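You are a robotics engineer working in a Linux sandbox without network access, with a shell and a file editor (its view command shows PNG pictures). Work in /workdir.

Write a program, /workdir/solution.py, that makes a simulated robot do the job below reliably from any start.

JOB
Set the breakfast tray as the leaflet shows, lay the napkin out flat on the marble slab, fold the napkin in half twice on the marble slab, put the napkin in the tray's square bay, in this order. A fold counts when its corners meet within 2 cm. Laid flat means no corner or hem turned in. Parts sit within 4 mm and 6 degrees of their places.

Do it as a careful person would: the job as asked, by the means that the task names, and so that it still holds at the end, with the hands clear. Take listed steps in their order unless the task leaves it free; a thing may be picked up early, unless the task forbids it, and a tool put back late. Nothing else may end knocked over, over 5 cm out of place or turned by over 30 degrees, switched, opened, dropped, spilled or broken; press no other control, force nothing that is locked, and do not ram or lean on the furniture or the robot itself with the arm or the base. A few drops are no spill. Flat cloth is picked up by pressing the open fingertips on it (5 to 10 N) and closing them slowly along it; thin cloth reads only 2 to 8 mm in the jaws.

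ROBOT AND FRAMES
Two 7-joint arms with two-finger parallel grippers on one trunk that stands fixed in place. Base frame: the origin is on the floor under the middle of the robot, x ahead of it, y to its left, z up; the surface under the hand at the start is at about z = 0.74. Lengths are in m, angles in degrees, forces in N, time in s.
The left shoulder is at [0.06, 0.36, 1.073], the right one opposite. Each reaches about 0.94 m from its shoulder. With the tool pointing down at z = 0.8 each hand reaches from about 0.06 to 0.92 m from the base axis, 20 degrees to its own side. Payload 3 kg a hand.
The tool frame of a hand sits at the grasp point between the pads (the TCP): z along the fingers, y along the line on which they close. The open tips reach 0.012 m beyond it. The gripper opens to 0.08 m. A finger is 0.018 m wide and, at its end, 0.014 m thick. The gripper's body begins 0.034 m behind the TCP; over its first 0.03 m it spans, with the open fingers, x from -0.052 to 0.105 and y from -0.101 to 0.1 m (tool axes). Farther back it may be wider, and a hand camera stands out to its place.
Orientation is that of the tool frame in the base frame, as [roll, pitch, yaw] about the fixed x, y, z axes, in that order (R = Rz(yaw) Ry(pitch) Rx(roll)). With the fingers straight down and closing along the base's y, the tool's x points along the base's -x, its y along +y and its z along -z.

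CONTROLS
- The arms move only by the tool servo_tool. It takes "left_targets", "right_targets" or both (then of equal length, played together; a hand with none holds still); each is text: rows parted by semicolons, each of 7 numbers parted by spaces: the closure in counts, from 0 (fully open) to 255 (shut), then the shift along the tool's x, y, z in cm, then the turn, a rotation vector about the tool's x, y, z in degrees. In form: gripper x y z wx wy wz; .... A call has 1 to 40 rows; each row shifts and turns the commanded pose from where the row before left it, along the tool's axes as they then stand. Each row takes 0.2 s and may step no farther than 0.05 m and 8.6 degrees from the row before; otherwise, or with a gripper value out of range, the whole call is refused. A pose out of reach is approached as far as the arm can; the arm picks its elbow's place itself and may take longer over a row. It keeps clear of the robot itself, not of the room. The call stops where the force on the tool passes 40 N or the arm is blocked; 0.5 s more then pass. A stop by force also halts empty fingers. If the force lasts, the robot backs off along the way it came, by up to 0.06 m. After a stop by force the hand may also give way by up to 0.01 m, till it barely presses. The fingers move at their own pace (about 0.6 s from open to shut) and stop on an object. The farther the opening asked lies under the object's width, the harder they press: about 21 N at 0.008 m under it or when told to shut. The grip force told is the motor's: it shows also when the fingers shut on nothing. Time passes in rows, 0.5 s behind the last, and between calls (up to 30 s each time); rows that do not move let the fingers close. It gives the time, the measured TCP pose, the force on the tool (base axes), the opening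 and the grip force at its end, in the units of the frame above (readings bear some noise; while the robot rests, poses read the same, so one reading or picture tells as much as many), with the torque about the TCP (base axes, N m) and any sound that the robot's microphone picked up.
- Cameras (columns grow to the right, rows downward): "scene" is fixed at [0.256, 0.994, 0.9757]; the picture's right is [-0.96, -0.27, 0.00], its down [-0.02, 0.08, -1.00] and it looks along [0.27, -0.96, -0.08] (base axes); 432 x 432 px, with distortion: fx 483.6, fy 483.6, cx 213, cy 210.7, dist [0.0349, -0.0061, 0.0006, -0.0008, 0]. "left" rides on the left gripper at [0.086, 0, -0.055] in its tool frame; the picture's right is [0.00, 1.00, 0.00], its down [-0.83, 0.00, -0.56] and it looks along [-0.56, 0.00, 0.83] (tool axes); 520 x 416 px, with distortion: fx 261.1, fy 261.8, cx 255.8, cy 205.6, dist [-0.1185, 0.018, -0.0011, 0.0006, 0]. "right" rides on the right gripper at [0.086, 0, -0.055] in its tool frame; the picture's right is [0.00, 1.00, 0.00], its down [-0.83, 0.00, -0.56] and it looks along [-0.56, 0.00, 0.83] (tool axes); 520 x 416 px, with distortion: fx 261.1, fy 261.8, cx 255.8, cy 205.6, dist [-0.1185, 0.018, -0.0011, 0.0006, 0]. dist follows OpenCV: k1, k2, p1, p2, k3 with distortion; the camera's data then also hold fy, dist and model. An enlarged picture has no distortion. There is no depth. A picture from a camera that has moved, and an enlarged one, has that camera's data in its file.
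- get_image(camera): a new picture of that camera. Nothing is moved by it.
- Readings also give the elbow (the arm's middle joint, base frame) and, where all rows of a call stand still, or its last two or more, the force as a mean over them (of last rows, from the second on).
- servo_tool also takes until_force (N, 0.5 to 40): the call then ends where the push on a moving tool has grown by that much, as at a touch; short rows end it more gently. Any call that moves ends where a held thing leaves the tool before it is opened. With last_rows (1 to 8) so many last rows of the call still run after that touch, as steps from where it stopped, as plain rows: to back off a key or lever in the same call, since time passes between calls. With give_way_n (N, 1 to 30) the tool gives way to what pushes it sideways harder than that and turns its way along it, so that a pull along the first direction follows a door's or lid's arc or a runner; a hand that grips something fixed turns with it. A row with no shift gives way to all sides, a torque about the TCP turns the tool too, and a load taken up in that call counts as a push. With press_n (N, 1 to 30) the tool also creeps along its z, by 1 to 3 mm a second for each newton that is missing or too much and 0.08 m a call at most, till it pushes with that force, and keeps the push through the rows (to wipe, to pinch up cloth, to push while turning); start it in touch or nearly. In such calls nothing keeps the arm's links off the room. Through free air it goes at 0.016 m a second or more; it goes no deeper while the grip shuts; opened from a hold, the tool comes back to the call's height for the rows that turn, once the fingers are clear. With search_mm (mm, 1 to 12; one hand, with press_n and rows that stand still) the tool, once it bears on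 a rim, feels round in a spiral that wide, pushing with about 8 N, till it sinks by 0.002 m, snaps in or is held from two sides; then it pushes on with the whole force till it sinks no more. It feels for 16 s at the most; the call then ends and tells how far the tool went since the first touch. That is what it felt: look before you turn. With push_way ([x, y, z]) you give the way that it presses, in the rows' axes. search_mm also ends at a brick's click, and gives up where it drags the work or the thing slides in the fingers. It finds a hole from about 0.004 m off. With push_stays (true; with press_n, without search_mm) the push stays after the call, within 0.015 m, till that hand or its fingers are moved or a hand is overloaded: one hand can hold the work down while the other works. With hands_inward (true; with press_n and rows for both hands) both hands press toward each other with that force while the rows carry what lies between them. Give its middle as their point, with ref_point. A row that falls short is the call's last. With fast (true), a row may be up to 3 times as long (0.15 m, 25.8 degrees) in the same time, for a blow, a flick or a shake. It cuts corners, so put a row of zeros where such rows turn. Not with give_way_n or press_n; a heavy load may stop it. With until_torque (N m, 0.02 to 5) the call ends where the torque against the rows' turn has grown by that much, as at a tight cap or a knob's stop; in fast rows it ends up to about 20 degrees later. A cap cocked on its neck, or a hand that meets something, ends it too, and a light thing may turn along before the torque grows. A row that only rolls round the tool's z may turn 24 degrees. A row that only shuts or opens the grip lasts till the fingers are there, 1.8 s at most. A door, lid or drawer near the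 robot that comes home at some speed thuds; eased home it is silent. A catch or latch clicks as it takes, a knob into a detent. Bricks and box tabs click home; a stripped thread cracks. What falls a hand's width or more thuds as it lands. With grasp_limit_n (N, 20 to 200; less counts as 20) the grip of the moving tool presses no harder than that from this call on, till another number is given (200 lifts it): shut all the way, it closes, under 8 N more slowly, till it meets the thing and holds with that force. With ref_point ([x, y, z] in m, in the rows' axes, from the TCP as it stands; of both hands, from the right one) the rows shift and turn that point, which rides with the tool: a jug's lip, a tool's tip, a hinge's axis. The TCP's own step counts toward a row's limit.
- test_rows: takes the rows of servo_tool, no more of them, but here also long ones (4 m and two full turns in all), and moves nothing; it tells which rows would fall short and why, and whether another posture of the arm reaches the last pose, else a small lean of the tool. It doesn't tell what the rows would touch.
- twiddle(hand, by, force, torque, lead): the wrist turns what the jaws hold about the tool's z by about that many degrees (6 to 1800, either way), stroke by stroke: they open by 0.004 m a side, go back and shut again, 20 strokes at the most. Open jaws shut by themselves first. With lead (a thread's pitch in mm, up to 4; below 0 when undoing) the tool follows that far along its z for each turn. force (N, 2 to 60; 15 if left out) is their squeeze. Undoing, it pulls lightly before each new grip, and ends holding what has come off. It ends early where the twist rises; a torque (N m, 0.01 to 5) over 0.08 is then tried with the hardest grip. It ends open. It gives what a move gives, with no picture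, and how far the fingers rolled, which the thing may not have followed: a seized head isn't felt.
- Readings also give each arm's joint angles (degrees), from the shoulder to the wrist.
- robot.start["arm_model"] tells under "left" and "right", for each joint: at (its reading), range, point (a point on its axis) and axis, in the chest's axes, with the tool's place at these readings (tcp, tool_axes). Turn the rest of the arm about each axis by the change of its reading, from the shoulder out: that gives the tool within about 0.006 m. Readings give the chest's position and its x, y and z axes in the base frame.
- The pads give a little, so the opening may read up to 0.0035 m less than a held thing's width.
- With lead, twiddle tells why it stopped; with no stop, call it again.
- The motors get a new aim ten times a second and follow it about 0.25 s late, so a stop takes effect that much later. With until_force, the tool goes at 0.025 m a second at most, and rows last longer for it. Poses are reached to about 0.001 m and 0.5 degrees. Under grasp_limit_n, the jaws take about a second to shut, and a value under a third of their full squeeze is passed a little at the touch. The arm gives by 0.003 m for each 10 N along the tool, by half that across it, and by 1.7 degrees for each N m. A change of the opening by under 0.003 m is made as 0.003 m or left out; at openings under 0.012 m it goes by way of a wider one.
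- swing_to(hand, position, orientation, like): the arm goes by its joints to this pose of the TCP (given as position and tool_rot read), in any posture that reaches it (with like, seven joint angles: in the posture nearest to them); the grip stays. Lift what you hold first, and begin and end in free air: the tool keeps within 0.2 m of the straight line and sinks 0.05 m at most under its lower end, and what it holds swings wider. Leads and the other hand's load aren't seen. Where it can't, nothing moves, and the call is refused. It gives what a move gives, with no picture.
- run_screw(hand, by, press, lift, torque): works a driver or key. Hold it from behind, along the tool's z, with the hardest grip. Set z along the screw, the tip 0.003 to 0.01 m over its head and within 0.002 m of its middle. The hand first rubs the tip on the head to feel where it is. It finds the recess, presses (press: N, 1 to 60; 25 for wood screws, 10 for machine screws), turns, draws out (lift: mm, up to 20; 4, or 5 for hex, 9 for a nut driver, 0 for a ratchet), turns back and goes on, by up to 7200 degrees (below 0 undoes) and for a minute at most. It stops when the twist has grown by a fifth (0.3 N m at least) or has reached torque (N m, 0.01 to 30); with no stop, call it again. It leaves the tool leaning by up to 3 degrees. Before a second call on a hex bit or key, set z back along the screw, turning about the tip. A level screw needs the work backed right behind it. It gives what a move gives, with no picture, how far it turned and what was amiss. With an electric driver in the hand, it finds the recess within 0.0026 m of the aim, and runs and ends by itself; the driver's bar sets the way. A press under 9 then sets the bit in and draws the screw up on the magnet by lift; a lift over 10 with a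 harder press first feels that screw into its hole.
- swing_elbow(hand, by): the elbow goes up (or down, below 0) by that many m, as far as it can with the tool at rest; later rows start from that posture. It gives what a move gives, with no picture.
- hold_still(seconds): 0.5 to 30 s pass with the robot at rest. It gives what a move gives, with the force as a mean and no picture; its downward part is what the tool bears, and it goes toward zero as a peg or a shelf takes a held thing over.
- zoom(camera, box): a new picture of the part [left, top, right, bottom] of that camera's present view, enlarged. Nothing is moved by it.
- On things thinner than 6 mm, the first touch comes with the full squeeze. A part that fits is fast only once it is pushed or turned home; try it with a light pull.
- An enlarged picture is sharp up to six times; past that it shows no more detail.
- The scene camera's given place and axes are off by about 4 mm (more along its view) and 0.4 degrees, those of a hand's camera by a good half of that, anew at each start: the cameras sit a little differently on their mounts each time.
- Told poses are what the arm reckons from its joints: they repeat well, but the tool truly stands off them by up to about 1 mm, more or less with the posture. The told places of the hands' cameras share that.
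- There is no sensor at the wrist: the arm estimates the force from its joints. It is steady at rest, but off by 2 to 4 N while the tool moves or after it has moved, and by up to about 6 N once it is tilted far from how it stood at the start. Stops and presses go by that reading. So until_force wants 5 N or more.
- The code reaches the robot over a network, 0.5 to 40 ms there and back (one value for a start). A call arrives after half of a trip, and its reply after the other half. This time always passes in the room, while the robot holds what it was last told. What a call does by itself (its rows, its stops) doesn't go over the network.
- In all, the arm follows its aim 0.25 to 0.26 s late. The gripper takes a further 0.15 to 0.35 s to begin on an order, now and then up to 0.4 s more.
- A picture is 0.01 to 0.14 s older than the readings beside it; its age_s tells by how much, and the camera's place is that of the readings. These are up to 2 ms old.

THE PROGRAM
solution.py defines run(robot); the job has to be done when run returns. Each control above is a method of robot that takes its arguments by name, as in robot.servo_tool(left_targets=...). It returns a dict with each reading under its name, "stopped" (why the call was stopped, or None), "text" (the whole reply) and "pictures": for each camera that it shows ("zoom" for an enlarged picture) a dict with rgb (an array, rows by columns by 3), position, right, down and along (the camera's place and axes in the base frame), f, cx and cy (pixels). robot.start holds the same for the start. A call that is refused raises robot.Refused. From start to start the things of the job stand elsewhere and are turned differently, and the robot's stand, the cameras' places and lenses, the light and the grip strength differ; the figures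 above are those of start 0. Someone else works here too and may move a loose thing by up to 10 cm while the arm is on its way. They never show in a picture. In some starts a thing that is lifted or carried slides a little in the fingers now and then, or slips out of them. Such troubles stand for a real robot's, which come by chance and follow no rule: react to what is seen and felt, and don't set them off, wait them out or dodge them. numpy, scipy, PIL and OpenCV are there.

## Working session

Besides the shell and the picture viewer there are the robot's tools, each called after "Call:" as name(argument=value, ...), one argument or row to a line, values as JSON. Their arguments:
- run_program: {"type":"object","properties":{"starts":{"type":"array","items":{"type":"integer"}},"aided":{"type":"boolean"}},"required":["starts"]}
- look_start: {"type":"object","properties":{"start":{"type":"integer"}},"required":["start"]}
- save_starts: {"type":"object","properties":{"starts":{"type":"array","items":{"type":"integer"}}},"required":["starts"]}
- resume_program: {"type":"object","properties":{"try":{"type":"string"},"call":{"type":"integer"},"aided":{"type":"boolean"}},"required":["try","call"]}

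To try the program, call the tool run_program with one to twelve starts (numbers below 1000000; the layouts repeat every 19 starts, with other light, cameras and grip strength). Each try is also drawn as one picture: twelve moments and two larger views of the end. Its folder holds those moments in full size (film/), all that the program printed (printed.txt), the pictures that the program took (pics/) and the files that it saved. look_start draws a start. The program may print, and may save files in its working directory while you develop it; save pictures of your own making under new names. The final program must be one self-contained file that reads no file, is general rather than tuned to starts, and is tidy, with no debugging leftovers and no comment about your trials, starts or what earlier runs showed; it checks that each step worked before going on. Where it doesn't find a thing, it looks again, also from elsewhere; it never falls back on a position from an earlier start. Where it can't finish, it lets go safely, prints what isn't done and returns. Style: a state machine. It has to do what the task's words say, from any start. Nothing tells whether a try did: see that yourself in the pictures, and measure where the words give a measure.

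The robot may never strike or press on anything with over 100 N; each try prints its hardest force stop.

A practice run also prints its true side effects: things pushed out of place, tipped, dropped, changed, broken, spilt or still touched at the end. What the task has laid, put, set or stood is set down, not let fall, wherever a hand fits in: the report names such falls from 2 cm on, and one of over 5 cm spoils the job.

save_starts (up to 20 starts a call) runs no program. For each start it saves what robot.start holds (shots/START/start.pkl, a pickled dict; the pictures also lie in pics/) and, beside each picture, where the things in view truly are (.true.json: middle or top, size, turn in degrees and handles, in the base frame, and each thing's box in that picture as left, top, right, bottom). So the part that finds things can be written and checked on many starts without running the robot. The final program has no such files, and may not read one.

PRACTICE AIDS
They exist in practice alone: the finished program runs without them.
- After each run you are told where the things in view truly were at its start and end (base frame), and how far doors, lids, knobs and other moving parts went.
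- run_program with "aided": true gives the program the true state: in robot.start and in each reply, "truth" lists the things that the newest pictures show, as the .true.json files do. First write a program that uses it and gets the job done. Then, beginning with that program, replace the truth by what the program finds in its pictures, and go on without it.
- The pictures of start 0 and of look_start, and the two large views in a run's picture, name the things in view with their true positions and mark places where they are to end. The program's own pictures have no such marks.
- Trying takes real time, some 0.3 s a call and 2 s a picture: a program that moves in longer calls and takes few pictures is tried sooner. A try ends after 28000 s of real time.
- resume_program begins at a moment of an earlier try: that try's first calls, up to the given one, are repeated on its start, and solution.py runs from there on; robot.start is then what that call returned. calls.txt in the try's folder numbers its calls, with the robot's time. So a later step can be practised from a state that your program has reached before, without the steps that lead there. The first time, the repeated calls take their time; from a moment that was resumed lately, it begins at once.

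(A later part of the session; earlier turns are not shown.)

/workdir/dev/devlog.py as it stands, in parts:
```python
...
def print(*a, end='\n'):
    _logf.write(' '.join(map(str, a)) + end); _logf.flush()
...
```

```bash
cd /workdir && for d in runs/053_start*; do echo "## $d NOROOM=$(grep -c NOROOM $d/log.txt)"; grep "  flat\|  bay\|SHORT\|intool\|  taut\|  half" $d/log.txt | awk '/intool/{ if (n++%6<2) print; next} {print}' | cut -c1-330; done | head -190
```

```text
## runs/053_start190 NOROOM=0
  half 0.1162543009957051 [-0.4 -1.4  1.7] [-0.5  2.7 -0.6]
  half 0.14880807269768664 [-0.4 -0.2  1.5] [ 0.   2.5 -0.8]
SHORT right [-0.0194 -0.0005 -0.0297  0.0939 -0.1521 -0.172 ] [  0.2965  -0.1586   0.7774  90.3967  -3.0473 -30.0218] ["left hand out of reach, approached as far as the arm can: row 8 (row 8: the arm would meet the robot's body; short by 0.006 m and 0.0 degrees)", 'right_joint angles: [17.8, 18.8, 25.6, 161.5, -122.8, 35.9, 72.7
SHORT right [-0.0199 -0.0007 -0.0294 -0.0927  0.0648  0.034 ] [  0.2965  -0.1591   0.7774  90.3967  -3.0472 -30.0218] ["left hand out of reach, approached as far as the arm can: row 8 (row 8: the arm would meet the robot's body; short by 0.006 m and 0.0 degrees)", 'right_joint angles: [18.6, 18.6, 24.7, 161.6, -123.2, 35.3, 73.2
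SHORT right [-0.0196 -0.0001 -0.03   -0.2843 -0.0378 -0.2555] [  0.2965  -0.1586   0.7774  90.3967  -3.0472 -30.0218] ["left hand out of reach, approached as far as the arm can: row 8 (row 8: the arm would meet the robot's body; short by 0.005 m and 0.0 degrees)", 'right_joint angles: [18.6, 18.8, 25.0, 161.5, -123.0, 35.9, 73.4
SHORT right [-0.0199  0.0004 -0.0302 -0.0822 -0.3495 -0.0606] [  0.2965  -0.1586   0.7774  90.3967  -3.0469 -30.0218] ["left hand out of reach, approached as far as the arm can: row 8 (row 8: the arm would meet the robot's body; short by 0.006 m and 0.0 degrees)", 'right_joint angles: [18.5, 18.8, 25.1, 161.4, -122.3, 35.7, 72.6
SHORT right [-0.0189  0.0004 -0.03   -0.003  -0.2039 -0.2664] [  0.2965  -0.1586   0.7774  90.3967  -3.0469 -30.0218] ["left hand out of reach, approached as far as the arm can: row 8 (row 8: the arm would meet the robot's body; short by 0.006 m and 0.0 degrees)", 'right_joint angles: [17.3, 19.1, 26.1, 161.4, -122.6, 36.2, 72.5
SHORT right [-0.0198 -0.0001 -0.0302  0.1805  0.3125  0.0193] [  0.2965  -0.1591   0.7774  90.3967  -3.0472 -30.0218] ["left hand out of reach, approached as far as the arm can: row 8 (row 8: the arm would meet the robot's body; short by 0.006 m and 0.0 degrees)", 'right_joint angles: [11.6, 19.9, 30.8, 161.9, -123.6, 37.4, 71.7
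SHORT right [-0.0195 -0.0004 -0.0306 -0.3871 -0.0915 -0.15  ] [  0.2965  -0.1586   0.7774  90.3967  -3.0469 -30.0218] ["left hand out of reach, approached as far as the arm can: row 8 (row 8: the arm would meet the robot's body; short by 0.006 m and 0.0 degrees)", 'right_joint angles: [17.9, 19.0, 25.4, 161.5, -123.0, 35.9, 73.3
SHORT right [-0.0219 -0.0007 -0.0234 -0.1886 -0.4039  0.1455] [  0.2965  -0.1586   0.7774  90.3967  -3.0469 -30.0218] ["left hand out of reach, approached as far as the arm can: row 7 (row 7: the arm would meet the robot's body; short by 0.004 m and 0.0 degrees)", 'right_joint angles: [18.1, 16.9, 25.6, 162.3, -121.0, 34.6, 71.7
SHORT right [-0.0222  0.0004 -0.0243 -0.0659 -0.0262  0.034 ] [  0.2965  -0.1586   0.7774  90.3967  -3.0469 -30.0218] ["left hand out of reach, approached as far as the arm can: row 7 (row 7: the arm would meet the robot's body; short by 0.005 m and 0.0 degrees)", 'right_joint angles: [16.7, 17.5, 26.9, 162.2, -121.8, 35.1, 72.0
SHORT right [-0.019  -0.0005 -0.0299 -0.3489  0.1406  0.1441] [  0.2965  -0.1586   0.7774  90.3967  -3.0469 -30.0218] ["left hand out of reach, approached as far as the arm can: row 8 (row 8: the arm would meet the robot's body; short by 0.006 m and 0.0 degrees)", 'right_joint angles: [18.4, 18.8, 24.7, 161.4, -123.3, 35.3, 73.4
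SHORT right [-0.0219 -0.0006 -0.0245  0.0254  0.0223  0.3288] [  0.2965  -0.1586   0.7774  90.3967  -3.0469 -30.0218] ["left hand out of reach, approached as far as the arm can: row 7 (row 7: the arm would meet the robot's body; short by 0.004 m and 0.0 degrees)", 'right_joint angles: [18.2, 17.2, 25.4, 162.2, -121.9, 34.4, 72.2
SHORT right [-0.023   0.0002 -0.024  -0.0195  0.2075  0.0291] [  0.2965  -0.1586   0.7774  90.3967  -3.0469 -30.0218] ["left hand out of reach, approached as far as the arm can: row 7 (row 7: the arm would meet the robot's body; short by 0.004 m and 0.0 degrees)", 'right_joint angles: [19.3, 17.0, 24.7, 162.3, -122.1, 34.4, 72.9
## runs/053_start191 NOROOM=2
  half 0.14635246837686067 [-0.5 -2.3 -1.6] [-1.6  4.  -0.9]
SHORT left [-0.0026  0.0083 -0.0146  0.0701 -3.0307  1.1201] [ 0.6841  0.1395  0.83    1.5298  3.1279 -1.0174] ['left_joint angles: [22.3, 38.8, -3.6, 102.0, 3.5, 39.4, 18.3]']
  flat 00 0.97 [  0.4191   0.1027 -96.8741] 01 0.97 [ 0.391  -0.2159 -5.7179] 00 0.78 [   0.7154    0.0714 -186.8741] 10 0.71 [ 0.6942 -0.2446 91.7972]
  intool left 0.0018 [10.1 -0.1 -4.2]
  intool right 0.0018 [ 12.2  -0.3 -10. ]
  taut 0.1444912868382404 0.1510036506181225 0.31973666164517356 [-1.3 -5.1 -0.8] [-2.4  2.9  0.2]
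  flat 00 0.96 [  0.3796   0.1347 -86.085 ] 01 0.98 [ 0.3911 -0.1786 -0.5652] 10 0.90 [   0.6883    0.1377 -185.768 ] 11 0.56 [  0.6798  -0.1735 103.1643]
  half 0.14755274480673003 [-1.5  0.2 -1.7] [-1.9  1.5  0.4]
  flat 01 0.98 [  0.3958   0.1271 -92.7628] 11 0.98 [ 0.3875 -0.1979  0.1276] 00 0.91 [   0.7171    0.119  -181.7511] 10 0.97 [ 0.7099 -0.2037 88.6824]
  taut 0.14716975886132042 0.1574017868386506 0.3251834698947858 [-0.4 -1.1 -1.6] [-1.1  3.   1.5]
  intool left 0.0085 [ 8.1 -2.6 -6. ]
  intool right 0.0018 [ -0.8   0.1 -11.3]
  taut 0.0664786913122145 0.07100063379998803 0.1605621401802248 [-0.3 -2.6 -1.8] [-0.6  2.2  0.2]
  intool left 0.0024 [ 2.6 -0.1 -6.7] [11.5  0.2 -8.6]
  intool right 0.0022
  bay [ 0.0012 -0.0224] [0.1049 0.1078 0.108 ]
  bay [ 0.0012 -0.0074] [0.0914 0.093  0.0945]
## runs/053_start192 NOROOM=1
SHORT left [-0.0003  0.0134  0.038   3.9871  0.2461  0.7677] [   0.3979   -0.043     0.83   -182.9868   -0.7816  -14.9796] ['left_joint angles: [40.7, 12.9, 7.6, 139.0, -33.9, 21.5, -100.1]', 'left hand out of reach, approached as far as the arm can: row 27 (row 27: the arm would meet the other arm; short by 0.014 m and 4.0 degr
  half 0.14025513359588662 [ 0.8 -2.2 -0.8] [0.9 4.3 1.5]
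SHORT left [ 0.      0.0091 -0.0153 -0.9196 -3.2256  1.9502] [ 0.6681  0.1363  0.83    1.1251  2.4228 -1.153 ] ['left_joint angles: [21.0, 37.3, -1.8, 104.7, 3.4, 38.5, 17.2]']
  half 0.14455031131062984 [ 1.3 -2.2 -1. ] [-0.8  4.2 -0.3]
  flat 00 0.94 [  0.3718   0.1435 -92.9609] 01 0.97 [ 0.357  -0.1734 -2.9609] 10 0.94 [   0.6933    0.1257 -182.8164] 11 0.96 [ 0.6779 -0.191  90.6521]
  intool left 0.002 [ 3.4  0.8 -7.7]
  intool right 0.0018 [15.1  0.2 -3.5]
  taut 0.14327916228416024 0.15245040177054306 0.3172518386936452 [ 0.1 -4.  -0.1] [-2.   3.9  0.3]
  intool left 0.0018 [ 3.3  0.7 -5.4] [-11.  -17.    8.1]
  intool right 0.0025
  taut 0.06905026142512191 0.07305015400394445 0.1657442149151996 [ 0.6 -3.6 -0.3] [-1.8  3.3 -1.1]
  intool left 0.0257
  intool right 0.0041
  bay [-0.002  -0.0225] [0.1027 0.1058 0.1073]
  bay [-0.0021 -0.0179] [0.0982 0.101  0.1026]
## runs/053_start193 NOROOM=0
  half 0.11730026641060964 [-0.5 -3.7  0.9] [-0.3  2.1  0.9]
  half 0.11840206923867504 [ 0.5 -3.7  0.2] [0.7 3.4 0.8]
  half 0.09530001311647339 [ 0.7 -5.5 -0.1] [-0.2  5.4  0.1]
  half 0.17445140440821907 [ 0.6 -3.2 -0.2] [0.  2.  0.7]
  half 0.13285033872745677 [ 0.6 -3.5 -0.1] [0.1 2.1 0.3]
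  flat 00 0.90 [  0.4303   0.189  -92.309 ] 01 0.89 [ 0.425  -0.1309  0.0033] 10 0.90 [   0.7501    0.1848 -180.1412] 11 0.92 [ 0.744  -0.1352 89.1362]
  intool left 0.009 [  2.8   3.3 -10.5]
  intool right 0.0016 [12.3  0.9 -4.1]
  taut 0.1446205483640712 0.15320551556650955 0.31995979434447164 [ 0.9 -3.8  0.3] [ 0.1  2.4 -0.2]
  intool left 0.0023 [ 7.3  0.5 -5.4] [-3.  -0.1 -7.9]
  intool right 0.0031
  taut 0.06698464986017295 0.06980458437667257 0.16163543961092247 [ 1.5 -4.9 -0.4] [0.7 1.6 0.2]
  intool left 0.0261
  intool right 0.0031
  bay [-0.0043 -0.0223] [0.1026 0.1057 0.1072]
  bay [-0.0028 -0.002 ] [0.0876 0.0892 0.0907]
## runs/053_start194 NOROOM=1
  half 0.13575406071274626 [ 1.1 -3.5 -0.3] [0.8 4.6 0.8]
  flat 00 0.98 [  0.3474   0.2292 -85.6731] 01 0.98 [ 0.3798 -0.0857  4.6159] 10 0.92 [   0.6652    0.2591 -172.4936] 11 0.92 [ 0.6982 -0.0605 97.2173]
  intool left 0.0018 [18.5  1.  -3.8]
  intool right 0.0018 [ 9.5  0.3 -8.1]
  taut 0.14185657810760438 0.14900083892381277 0.31648967041757103 [ 1.1 -1.8 -0.7] [-0.6  3.1  1.7]
  intool left 0.0031 [ 6.   2.3 -7.5] [-0.1  0.6  1.6]
  intool right 0.0024
  taut 0.06728059739546978 0.07170111575143026 0.16216926114125907 [ 0.8 -2.1  0.1] [1.1 3.8 0. ]
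  intool left 0.0262
  intool right 0.0029
  bay [ 0.0023 -0.0193] [0.1033 0.1063 0.1078]
  bay [-0.0007 -0.0058] [0.0868 0.0898 0.0913]
## runs/053_start195 NOROOM=0
  half 0.11720209042504319 [-0.2 -3.3  0.7] [-1.   2.5  0.3]
  half 0.1516016160863729 [ 0.2 -2.2  0.3] [0.4 3.7 1.2]
  flat 00 0.94 [  0.4432   0.1509 -93.2013] 01 0.98 [ 0.4294 -0.1713 -1.9006] 10 0.96 [   0.7622    0.139  -181.0335] 11 0.96 [ 0.751  -0.1829 88.0994]
  flat 00 0.95 [  0.4607   0.1419 -89.0913] 01 0.98 [ 0.4625 -0.1761 -0.2475] 10 0.96 [   0.7817    0.1455 -179.3804] 11 0.95 [ 0.7821 -0.1764 91.3422]
  intool left 0.0018 [11.2 -0.7 -4.9]
  intool right 0.0018 [15.5 -0.5 -6.3]
  taut 0.14367915627214115 0.14945609723259873 0.3180594421815398 [-1.  -3.1  0.3] [-1.4  1.7  0.2]
  intool left 0.0036 [ 6.2 -0.3 -4.3] [ 5.7 -1.5 -0.2]
  intool right 0.0024
  taut 0.06578090262458278 0.07070346526161217 0.1591674171749293 [ 0.3 -0.8 -0.2] [-2.1  2.5 -0.6]
  intool left 0.0261
  intool right 0.0045
  bay [-0.0024 -0.014 ] [0.0967 0.0997 0.1027]
## runs/053_start196 NOROOM=0
  half 0.15330039954285832 [-1.5 -4.6 -0.2] [-0.1  2.4  0.8]
SHORT left [-0.0008  0.0141 -0.0005  0.9029  1.1047 -0.0068] [ 0.7637  0.1936  0.758  -0.6021 -0.8031 -0.2916] ['left_joint angles: [25.6, 56.9, -16.8, 80.9, 19.5, 44.9, 2.5]']
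  flat 00 0.97 [  0.4722   0.1726 -90.1513] 01 0.98 [ 0.4759 -0.1491 -0.1513] 10 0.93 [   0.7937    0.172  -178.128 ] 11 0.94 [ 0.7953 -0.1512 89.1261]
  intool left 0.0016 [10.7  0.2 -5.9]
  intool right 0.0018 [ 8.9  0.1 -9.7]
  taut 0.14548545270111887 0.15285596161092313 0.3217328607988479 [-0.5 -3.4  0.2] [0.7 3.2 0.3]
  intool left 0.003 [ 6.6  0.4 -5.8] [ 6.2 -0.5 -0.5]
  intool right 0.0028
  taut 0.06735662596770559 0.07125506999505368 0.16232036450854453 [ 0.2 -3.3  0.1] [0.2 1.7 0.1]
  intool left 0.0258
  intool right 0.0044
  bay [ 0.0007 -0.0243] [0.1049 0.1069 0.1079]
  bay [-0.0029 -0.0033] [0.086  0.0884 0.0899]
## runs/053_start197 NOROOM=0
  half 0.1244001607716003 [-1.1 -3.6  0.1] [0.9 6.8 0.9]
  flat 00 0.96 [  0.4232   0.1214 -93.0712] 01 0.97 [ 0.408  -0.1959 -5.528 ] 10 0.96 [   0.7443    0.1025 -181.626 ] 11 0.94 [ 0.7246 -0.2169 86.4953]
  intool left 0.0019 [ 8.4  0.2 -2.2]
  intool right 0.0019 [15.4 -0.2 -9.7]
  taut 0.14346911718391273 0.14975187811843962 0.3176084185607617 [-0.8 -3.1 -0.3] [ 0.4  4.4 -0.7]
  intool left 0.0031 [ 8.6  0.1 -5.1] [ 5.  -0.6 -1.7]
  intool right 0.0026
  taut 0.0637063963790321 0.06815045854577943 0.15503779400803003 [-1.  -2.6 -0.4] [ 2.4  2.2 -0.4]
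  intool left 0.0262
  intool right 0.0027
  bay [ 0.0054 -0.0116] [0.0944 0.097  0.0975]
## runs/053_start198 NOROOM=1
  half 0.1440000086805553 [-2.3  0.1 -1.2] [0.1 2.8 1.2]
SHORT left [ 0.0019 -0.0023  0.0123  0.7261  2.3159 -1.2711] [0.7633 0.1489 0.757  0.     0.     0.    ] ['left_joint angles: [30.6, 58.9, -18.0, 75.5, 17.3, 47.9, 10.1]']
SHORT left [ 0.0003  0.0045 -0.0132 -0.5262 -2.4155  1.1708] [ 0.7652  0.1466  0.83    0.7261  2.3159 -1.2711] ['left_joint angles: [30.3, 53.4, -18.6, 77.6, 19.1, 51.9, 7.1]']
  flat 00 0.97 [  0.4685   0.1568 -88.5708] 01 0.98 [ 0.4868 -0.1602  3.308 ] 10 0.94 [   0.7906    0.1669 -178.2818] 11 0.90 [ 0.802  -0.1545 91.5737]
  intool left 0.0017 [11.9 -0.8 -5.1]
  intool right 0.0019 [ 9.2  0.4 -9.8]
  taut 0.1434534476591984 0.15215066546026015 0.3175683192651298 [-1.7 -2.3 -2.7] [-0.8  3.4  1. ]
  intool left 0.0019 [ 0.6 -0.4 -8.6] [13.1 -0.   6.4]
  intool right 0.0024
  taut 0.06606738323143896 0.07035044420613135 0.15974103511749854 [-1.6 -1.9 -3.7] [ 0.3  3.6 -0.6]
  intool left 0.0259
  intool right 0.0026
  bay [-0.0043 -0.0176] [0.0994 0.1024 0.1054]
## runs/053_start200 NOROOM=1
  half 0.13190076762475644 [-0.2 -2.3  0. ] [-0.8  2.1 -0.1]
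SHORT left [ 0.0009 -0.005   0.0135  0.9202  3.3107 -0.6473] [ 0.7131  0.1876  0.757   0.      0.     -0.    ] ['left_joint angles: [16.8, 47.3, -1.3, 94.3, -3.7, 38.8, 19.7]']
SHORT left [-0.0001  0.0136 -0.0137 -0.4203 -3.2115  0.7482] [ 0.714   0.1826  0.83    0.9202  3.3107 -0.6473] ['left_joint angles: [12.9, 41.2, 1.3, 97.3, -1.4, 41.6, 15.4]']
  flat 00 0.97 [  0.422    0.1975 -89.6033] 01 0.98 [ 0.432  -0.1191  0.5412] 10 0.84 [   0.7455    0.1987 -180.904 ] 11 0.92 [ 0.7444 -0.1215 88.2289]
  intool left 0.0018 [15.5  0.2 -1.1]
  intool right 0.0018 [12.2 -0.2 -7.2]
  taut 0.1425678652506837 0.15010213189691876 0.31677119422007605 [ 0.5 -3.2 -0.4] [ 0.5  3.9 -0.7]
  intool left 0.0022 [  9.3  -0.  -10.8] [-3.4 -0.6 12.5]
  intool right 0.0029
  taut 0.06546357091121822 0.06915146419274143 0.15854553680030253 [ 0.4 -1.5 -0.8] [-2.3  1.7 -1.6]
  intool left 0.0259
  intool right 0.0029
  bay [ 0.0101 -0.0164] [0.1049 0.1093 0.1095]
  bay [-0.0071 -0.0006] [0.0873 0.0903 0.0934]
## runs/053_start201 NOROOM=0
  half 0.12931252839535695 [ 2.6 -2.1  0.8] [ 1.   1.3 -0.6]
  half 0.12011065731233012 [ 2.5 -5.6  0.9] [-0.7  4.8  0.4]
  flat 00 0.95 [   0.427     0.0929 -101.1607] 01 0.98 [  0.3696  -0.2204 -11.1607] 01 0.65 [   0.7229    0.0173 -190.2936] 10 0.88 [ 0.6682 -0.2806 77.394 ]
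  intool left 0.0015 [13.2  0.   0.4]
  intool right 0.0018 [14.3 -0.3 -8.1]
  taut 0.14336293103179307 0.15007802137554985 0.31866652161781944 [ 1.2 -2.1  0.6] [ 0.8  0.6 -1.5]
  flat 00 0.95 [  0.3466   0.0923 -90.8634] 01 0.96 [ 0.3459 -0.2293 -1.7305] 01 0.75 [   0.6518    0.0743 -178.4065] 11 0.89 [ 0.6686 -0.2331 89.4257]
  half 0.14985701518447508 [ 1.8 -3.1  0.2] [ 0.9  3.5 -1.8]
  flat 01 0.93 [  0.3823   0.0774 -91.3479] 11 0.98 [ 0.3691 -0.2456 -1.4924] 00 0.92 [   0.7011    0.0694 -180.9143] 10 0.96 [ 0.6933 -0.2534 87.9295]
  taut 0.145625289176563 0.15412193224846357 0.32324327287316357 [ 2.4 -0.4  1.3] [1.1 0.4 0. ]
  intool left 0.0018 [  2.7  -0.3 -10.2]
  intool right 0.0022 [ 9.8 -0.3 18.7]
  taut 0.06742647464845855 0.07320683028242651 0.1624647697334765 [ 1.1 -2.5  1.9] [ 1.4  0.3 -2.1]
  intool left 0.0022 [-13.4  -0.5  -5.6] [13.6  0.2  2.8]
  intool right 0.0024
  bay [-0.0016 -0.0251] [0.1071 0.1099 0.1115]
## runs/053_start205 NOROOM=1
  half 0.12970926142723962 [ 0.2 -0.7 -1.1] [ 0.2  3.  -3. ]
SHORT left [-0.0028  0.0074 -0.0121  0.2675 -3.4199  1.3486] [ 0.6664  0.2239  0.83    0.8329  2.9181 -1.2583] ['left_joint angles: [19.9, 33.4, -8.0, 111.9, 8.6, 35.2, 7.2]']
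  intool left 0.002 [ 5.2 -0.  -9. ]
  intool right 0.002 [  1.5  -0.4 -12.1]
  taut 0.1454411396883253 0.15928901264500334 0.3225780252900067 [-0.4 -5.2 -0.3] [ 2.1  2.9 -2. ]
  flat 00 0.97 [  0.3605   0.2128 -89.148 ] 01 0.96 [ 0.3648 -0.1016 -1.6049] 10 0.87 [   0.6825    0.2028 -184.6398] 11 0.96 [ 0.6615 -0.1134 89.9849]
  taut 0.1413896546066296 0.14755030498104704 0.31441034578625277 [ 0.8 -3.3 -0.7] [ 1.5  2.8 -0.9]
  intool left 0.0016 [14.2 -0.4 -9.1]
  intool right 0.0016 [10.1  0.3 -9.3]
  taut 0.06756193723768933 0.07315493831587858 0.16274490257562227 [ 0.4 -1.6  0.3] [ 1.9  1.6 -2.7]
  intool left 0.002 [ 4.7  0.3 -7.8]
  intool right 0.0024
  bay [ 0.0008 -0.022 ] [0.1016 0.1046 0.1076]
  bay [ 0.0013 -0.0158] [0.097  0.1004 0.1031]
```

```bash
cd /workdir && python3 dev/see.py 4 0.75 053_start194:s49*,s51*,s52*,v53*,s54*,s55*,s56*,s57*,s58*,v59*,s60*,v61* 053_start196:s4[89]_under*,s5*_under*,s*_shut*,v5*_shut* && sed -n 298,316p src/70_napkin.py
```

```text
            self.touch(hand, first[hand])
            lag = 0.0015 * unit(bearing(last[hand] - first[hand]))
            last[hand] = at_height(shifted(last[hand], *lag), arms.aim[hand][2])
        stopped = arms.move_both(paths(last), step=0.008, turn=4, press_n=4, settle=1)
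        arms.aim = {hand: arms.measured(hand) for hand in HANDS}
        print("  drag", stopped, *[(arms.aim[h] - last[h])[:3] * 1000 for h in HANDS], arms.force("left"), arms.force("right"))  #dev
        arms.move_both({hand: [at_height(arms.aim[hand], HOVER)] for hand in HANDS}, step=0.02)
        self.heading += goal[2] - start[2]

    def offer(self):
        """Slides the napkin till the noted end sticks out over the table's edge: by its middle where it has to be turned."""
        end, self.end = self.end, None
        goal = self.place(TABLE_EDGE - OVERHANG, self.line)
        if self.folds == 2 or abs(wrap(goal[2] - end.frame[2])) > 40:
            self.slide(*(ahead(frame, FOLDED_SIZE[self.folds][0] / 2) for frame in (end.frame, goal)))
        else:
            self.drag(ahead(end.frame, 0.055), ahead(goal, 0.055), max(end.width / 2 - 0.035, 0.065))
        self.end = end._replace(frame=goal)
```

View /workdir/view/a.png

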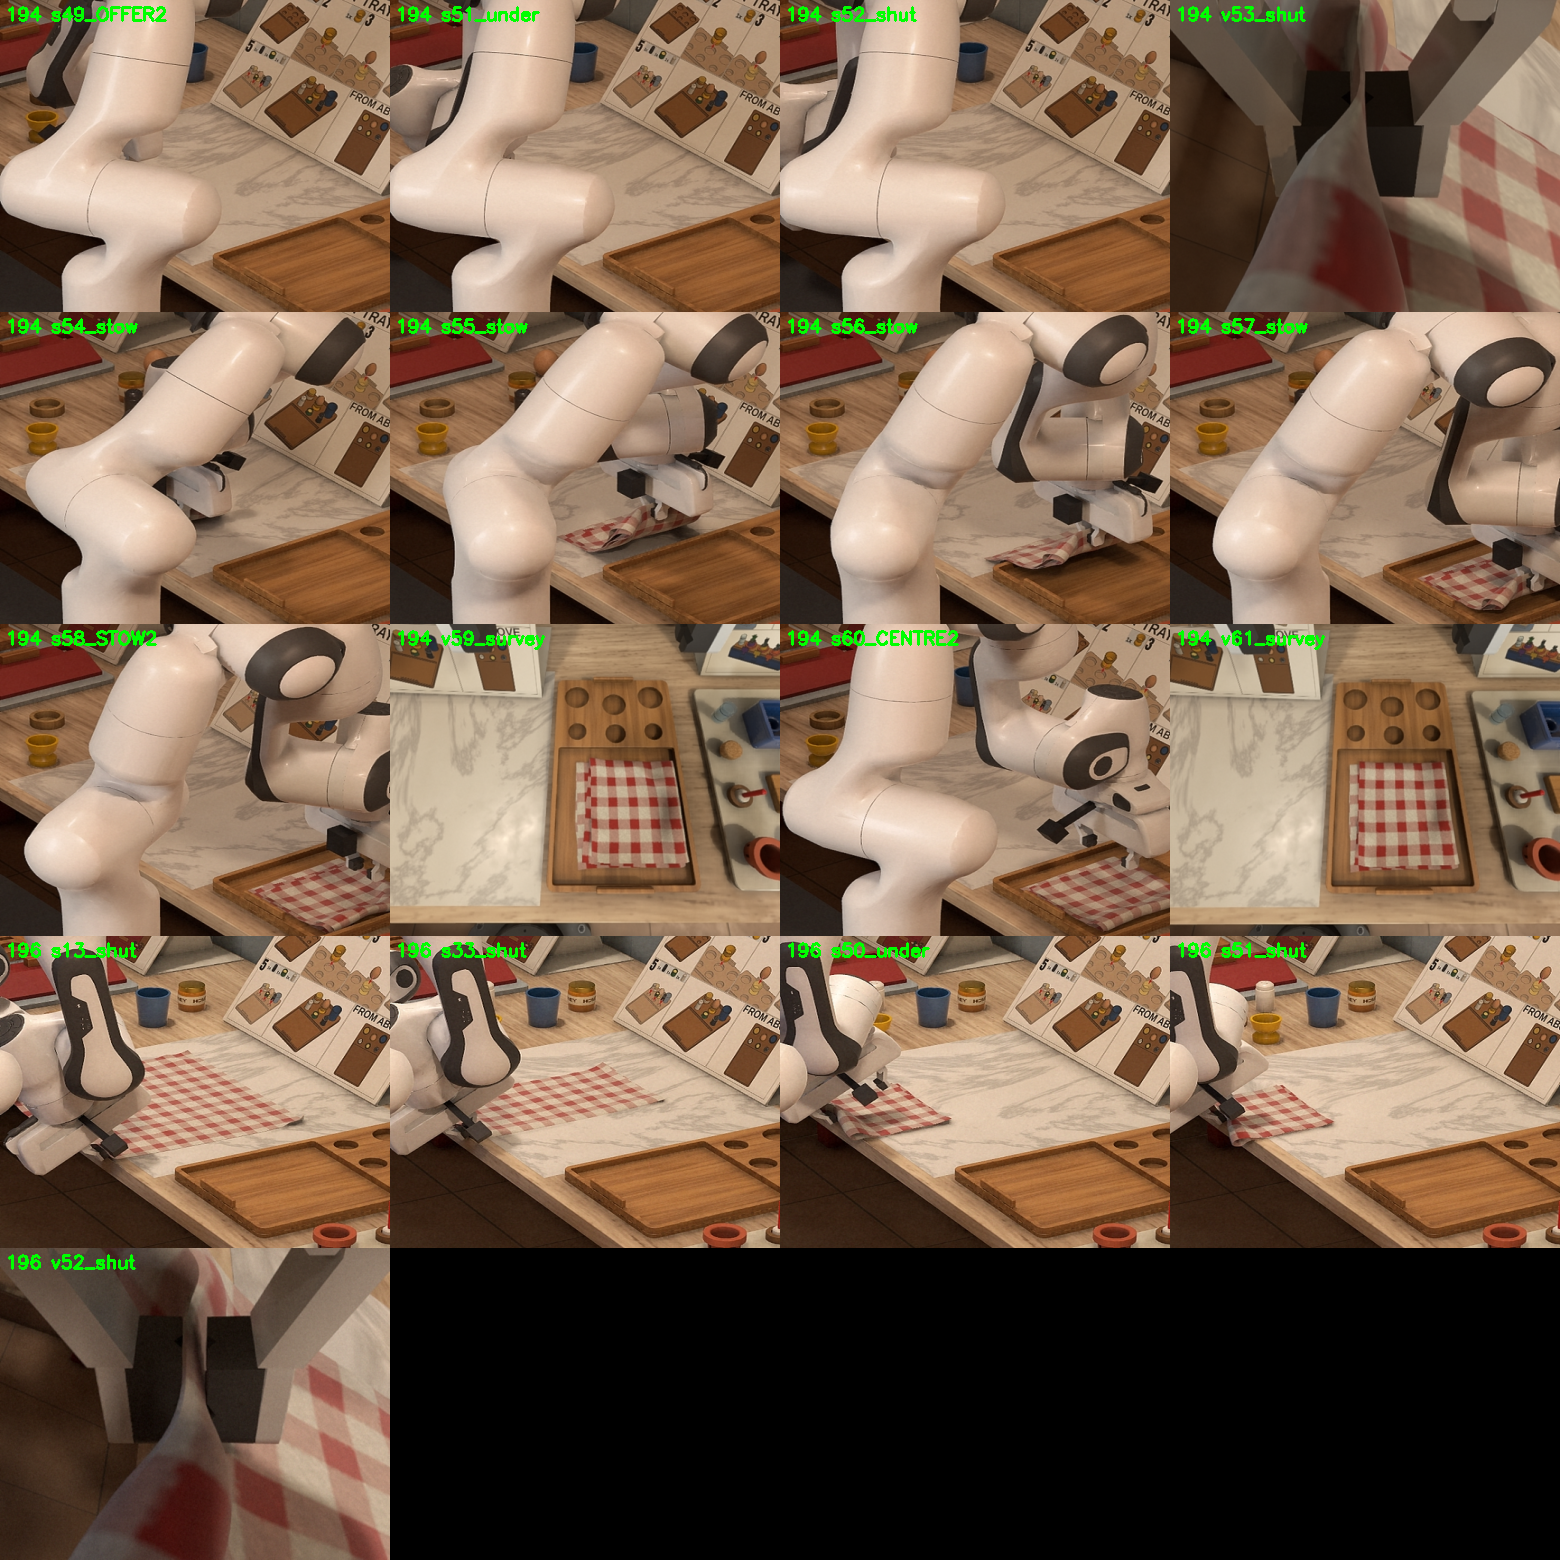

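```bash
cd /workdir && cat > dev/stowv.py <<'E'
import sys,glob,re,numpy as np
np.set_printoptions(precision=0,suppress=True,linewidth=200)
for pat in sys.argv[1:]:
  for d in sorted(glob.glob('/workdir/runs/%s*'%pat)):
    L=open(d+'/log.txt').read().split('\n'); out=[]; on=False; turn=0
    for l in L:
        m=re.match(r'NAP (\S+) (\[\[.*\]\])',l)
        if not m: continue
        t=m[1]; T=np.array(eval(m[2]))*1000
        if t in('SMOOTH0','SPREAD0','OFFER0'):
            o=np.argsort(T[:,0]); nl,nr=sorted(o[:2],key=lambda i:-T[i,1]); fl,fr=sorted(o[2:],key=lambda i:-T[i,1]); on=False
        if t=='FOLD2': on=True; turn=0
        if on:
            if t=='stow': turn=1
            v=(T[[nr,nl,fl]]-T[fr])[:,:2]
            if turn: v=np.c_[v[:,1],-v[:,0]]
            out.append('%s %s'%(t[:5],'/'.join('%d'%x for x in v[:,0])))
    print(d[-3:],' | '.join(out))
E
python3 dev/stowv.py 053; grep -h "STOW2\|  slide\|carry" runs/053_start19[467]/log.txt | tail -22 | cut -c1-200
```

```text
190 
191 FOLD2 -1/4/4 | OFFER -1/5/4 | under -1/5/4 | shut -2/3/2 | stow -2/4/2 | stow -2/3/3 | stow -2/5/7 | stow -3/1/2 | STOW2 -3/1/0 | CENTR -3/6/13
192 FOLD2 9/14/-90 | OFFER 8/12/-121 | OFFER 9/13/-121 | under 9/14/-119 | shut 8/12/-119 | stow 8/12/-107 | stow 8/14/-82 | stow 10/14/-88 | stow 4/10/-106 | STOW2 4/10/-109 | CENTR 5/14/-91
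193 FOLD2 11/19/18 | OFFER 11/18/17 | under 10/18/17 | shut 10/17/15 | stow 9/15/13 | stow 9/16/15 | stow 10/16/14 | stow 7/13/12 | STOW2 7/13/11 | CENTR 8/31/29
194 FOLD2 2/7/-3 | OFFER 2/7/-4 | under 3/7/-4 | shut 2/-1/-14 | stow 3/-2/-16 | stow 2/-2/-15 | stow 3/-1/-14 | stow 0/-5/-19 | STOW2 1/-5/-19 | CENTR 4/-2/-8
195 FOLD2 0/3/-2 | OFFER 1/3/-3 | under 1/3/-2 | shut 0/-3/-8 | stow 0/-4/-9 | stow 0/-1/-6 | stow 1/-2/-5 | stow 0/-3/-7 | STOW2 0/-3/-8
196 FOLD2 -2/5/0 | OFFER -4/3/-2 | under -3/4/-1 | shut -4/2/-3 | stow -4/2/-4 | stow -5/2/-4 | stow -1/3/-1 | stow -4/1/-4 | STOW2 -4/1/-3 | CENTR -1/12/10
197 FOLD2 1/2/0 | OFFER 0/1/-1 | under 1/1/-1 | shut 1/-8/-10 | stow 1/-9/-11 | stow 1/-8/-10 | stow 2/-9/-10 | stow -1/-12/-13 | STOW2 -1/-12/-15
198 FOLD2 -8/0/-15 | OFFER -7/0/-14 | under -7/1/-14 | shut -7/1/-18 | stow -6/1/-17 | stow -7/0/-18 | stow -7/1/-19 | stow -9/-2/-21 | STOW2 -9/-2/-21
200 FOLD2 -2/9/-13 | OFFER -2/9/-14 | under -2/9/-14 | shut -2/8/-22 | stow 0/8/-24 | stow -2/8/-23 | stow 0/9/-22 | stow -3/5/-28 | STOW2 -3/5/-28 | CENTR -3/5/-19
201 FOLD2 15/-4/11 | OFFER 14/-4/9 | under 14/-4/9 | shut 13/-8/0 | stow 14/-8/0 | stow 15/-7/2 | stow 17/-5/2 | stow 15/-7/2 | STOW2 15/-7/1 | CENTR 16/-2/10
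205 FOLD2 0/2/-123 | OFFER 0/1/-140 | under 0/1/-132 | shut 0/1/-135 | stow 2/3/-111 | stow 1/2/-77 | stow 2/4/-84 | stow 0/3/-106 | STOW2 1/3/-132 | CENTR 3/6/-114
  slide None [ 0.5703 -0.3545  0.7618  0.0007  0.2    -0.4   ]
  carry (array([  0.4946,   0.0706,   1.1001, -89.7003]), 0.0019) (array([ 0.4943, -0.147 ,  1.0996, 90.3   ]), 0.0017) 
  carry (array([ 0.6758,  0.0834,  0.7751, -0.0992]), 0.0019) (array([ 0.6741, -0.1579,  0.7732,  0.1   ]), 0.0019) 
  carry (array([0.7132, 0.0823, 0.7569, 0.2   ]), 0.0019) (array([ 0.7139, -0.1587,  0.7555,  0.2   ]), 0.0019) 
  carry (array([  0.4145,   0.1296,   0.9003, -89.6178]), 0.0017) (array([ 0.4165, -0.1577,  0.9   , 90.4767]), 0.0019) 
  carry (array([  0.4989,   0.1355,   0.8753, -89.6509]), 0.0017) (array([ 0.4984, -0.1619,  0.8749, 90.0326]), 0.0019) 
  carry (array([  0.5537,   0.1352,   0.8249, -89.6509]), 0.0017) (array([ 0.553 , -0.162 ,  0.8246, 90.0292]), 0.0019) 
  carry (array([  0.596 ,   0.1283,   0.788 , -89.4999]), 0.0017) (array([ 0.5957, -0.1695,  0.7875, 90.1836]), 0.0019) 
  carry (array([  0.6218,   0.1283,   0.7626, -89.5   ]), 0.0017) (array([ 0.6211, -0.1699,  0.762 , 90.2877]), 0.0019) 
  slide None [ 0.5096 -0.0133  0.7543 46.8    -0.1458  0.1369]
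  carry (array([  0.4159,   0.0492,   0.8997, -89.457 ]), 0.0024) (array([ 0.4163, -0.0797,  0.9002, 90.264 ]), 0.0024) 
  carry (array([  0.4938,   0.0512,   0.8775, -89.557 ]), 0.0024) (array([ 0.4973, -0.0828,  0.8777, 90.4658]), 0.0024) 
  carry (array([  0.5489,   0.0521,   0.8268, -89.5023]), 0.0024) (array([ 0.553 , -0.0822,  0.8271, 90.4658]), 0.0024) 
  carry (array([  0.5925,   0.0571,   0.79  , -86.4899]), 0.0024) (array([ 0.6031, -0.0772,  0.7904, 93.5051]), 0.0024) 
  carry (array([  0.6182,   0.0589,   0.7654, -86.4899]), 0.0024) (array([ 0.629 , -0.0756,  0.7651, 93.4051]), 0.0026) 
  slide None [ 0.43   -0.0148  0.755  -1.6997  0.0881 -0.4028]
  carry (array([  0.4712,  -0.108 ,   0.7717, 180.4003]), 0.0027) 
  carry (array([  0.5258,  -0.2651,   0.8146, 180.4002]), 0.0027) 
  carry (array([  0.5229,  -0.3649,   0.8146, 180.4002]), 0.0027) 
  carry (array([  0.5234,  -0.4654,   0.7815, 180.3002]), 0.0027) 
NAP STOW2 [[0.445, -0.347, 0.75], [0.44, -0.336, 0.749], [0.441, -0.335, 0.748], [0.448, -0.35, 0.752]] 0.26 0.764
PAIRS STOW2 2/1 5/4 12/12 13/13 16/16 17/17 z [10.  9.  8. 12.]
```

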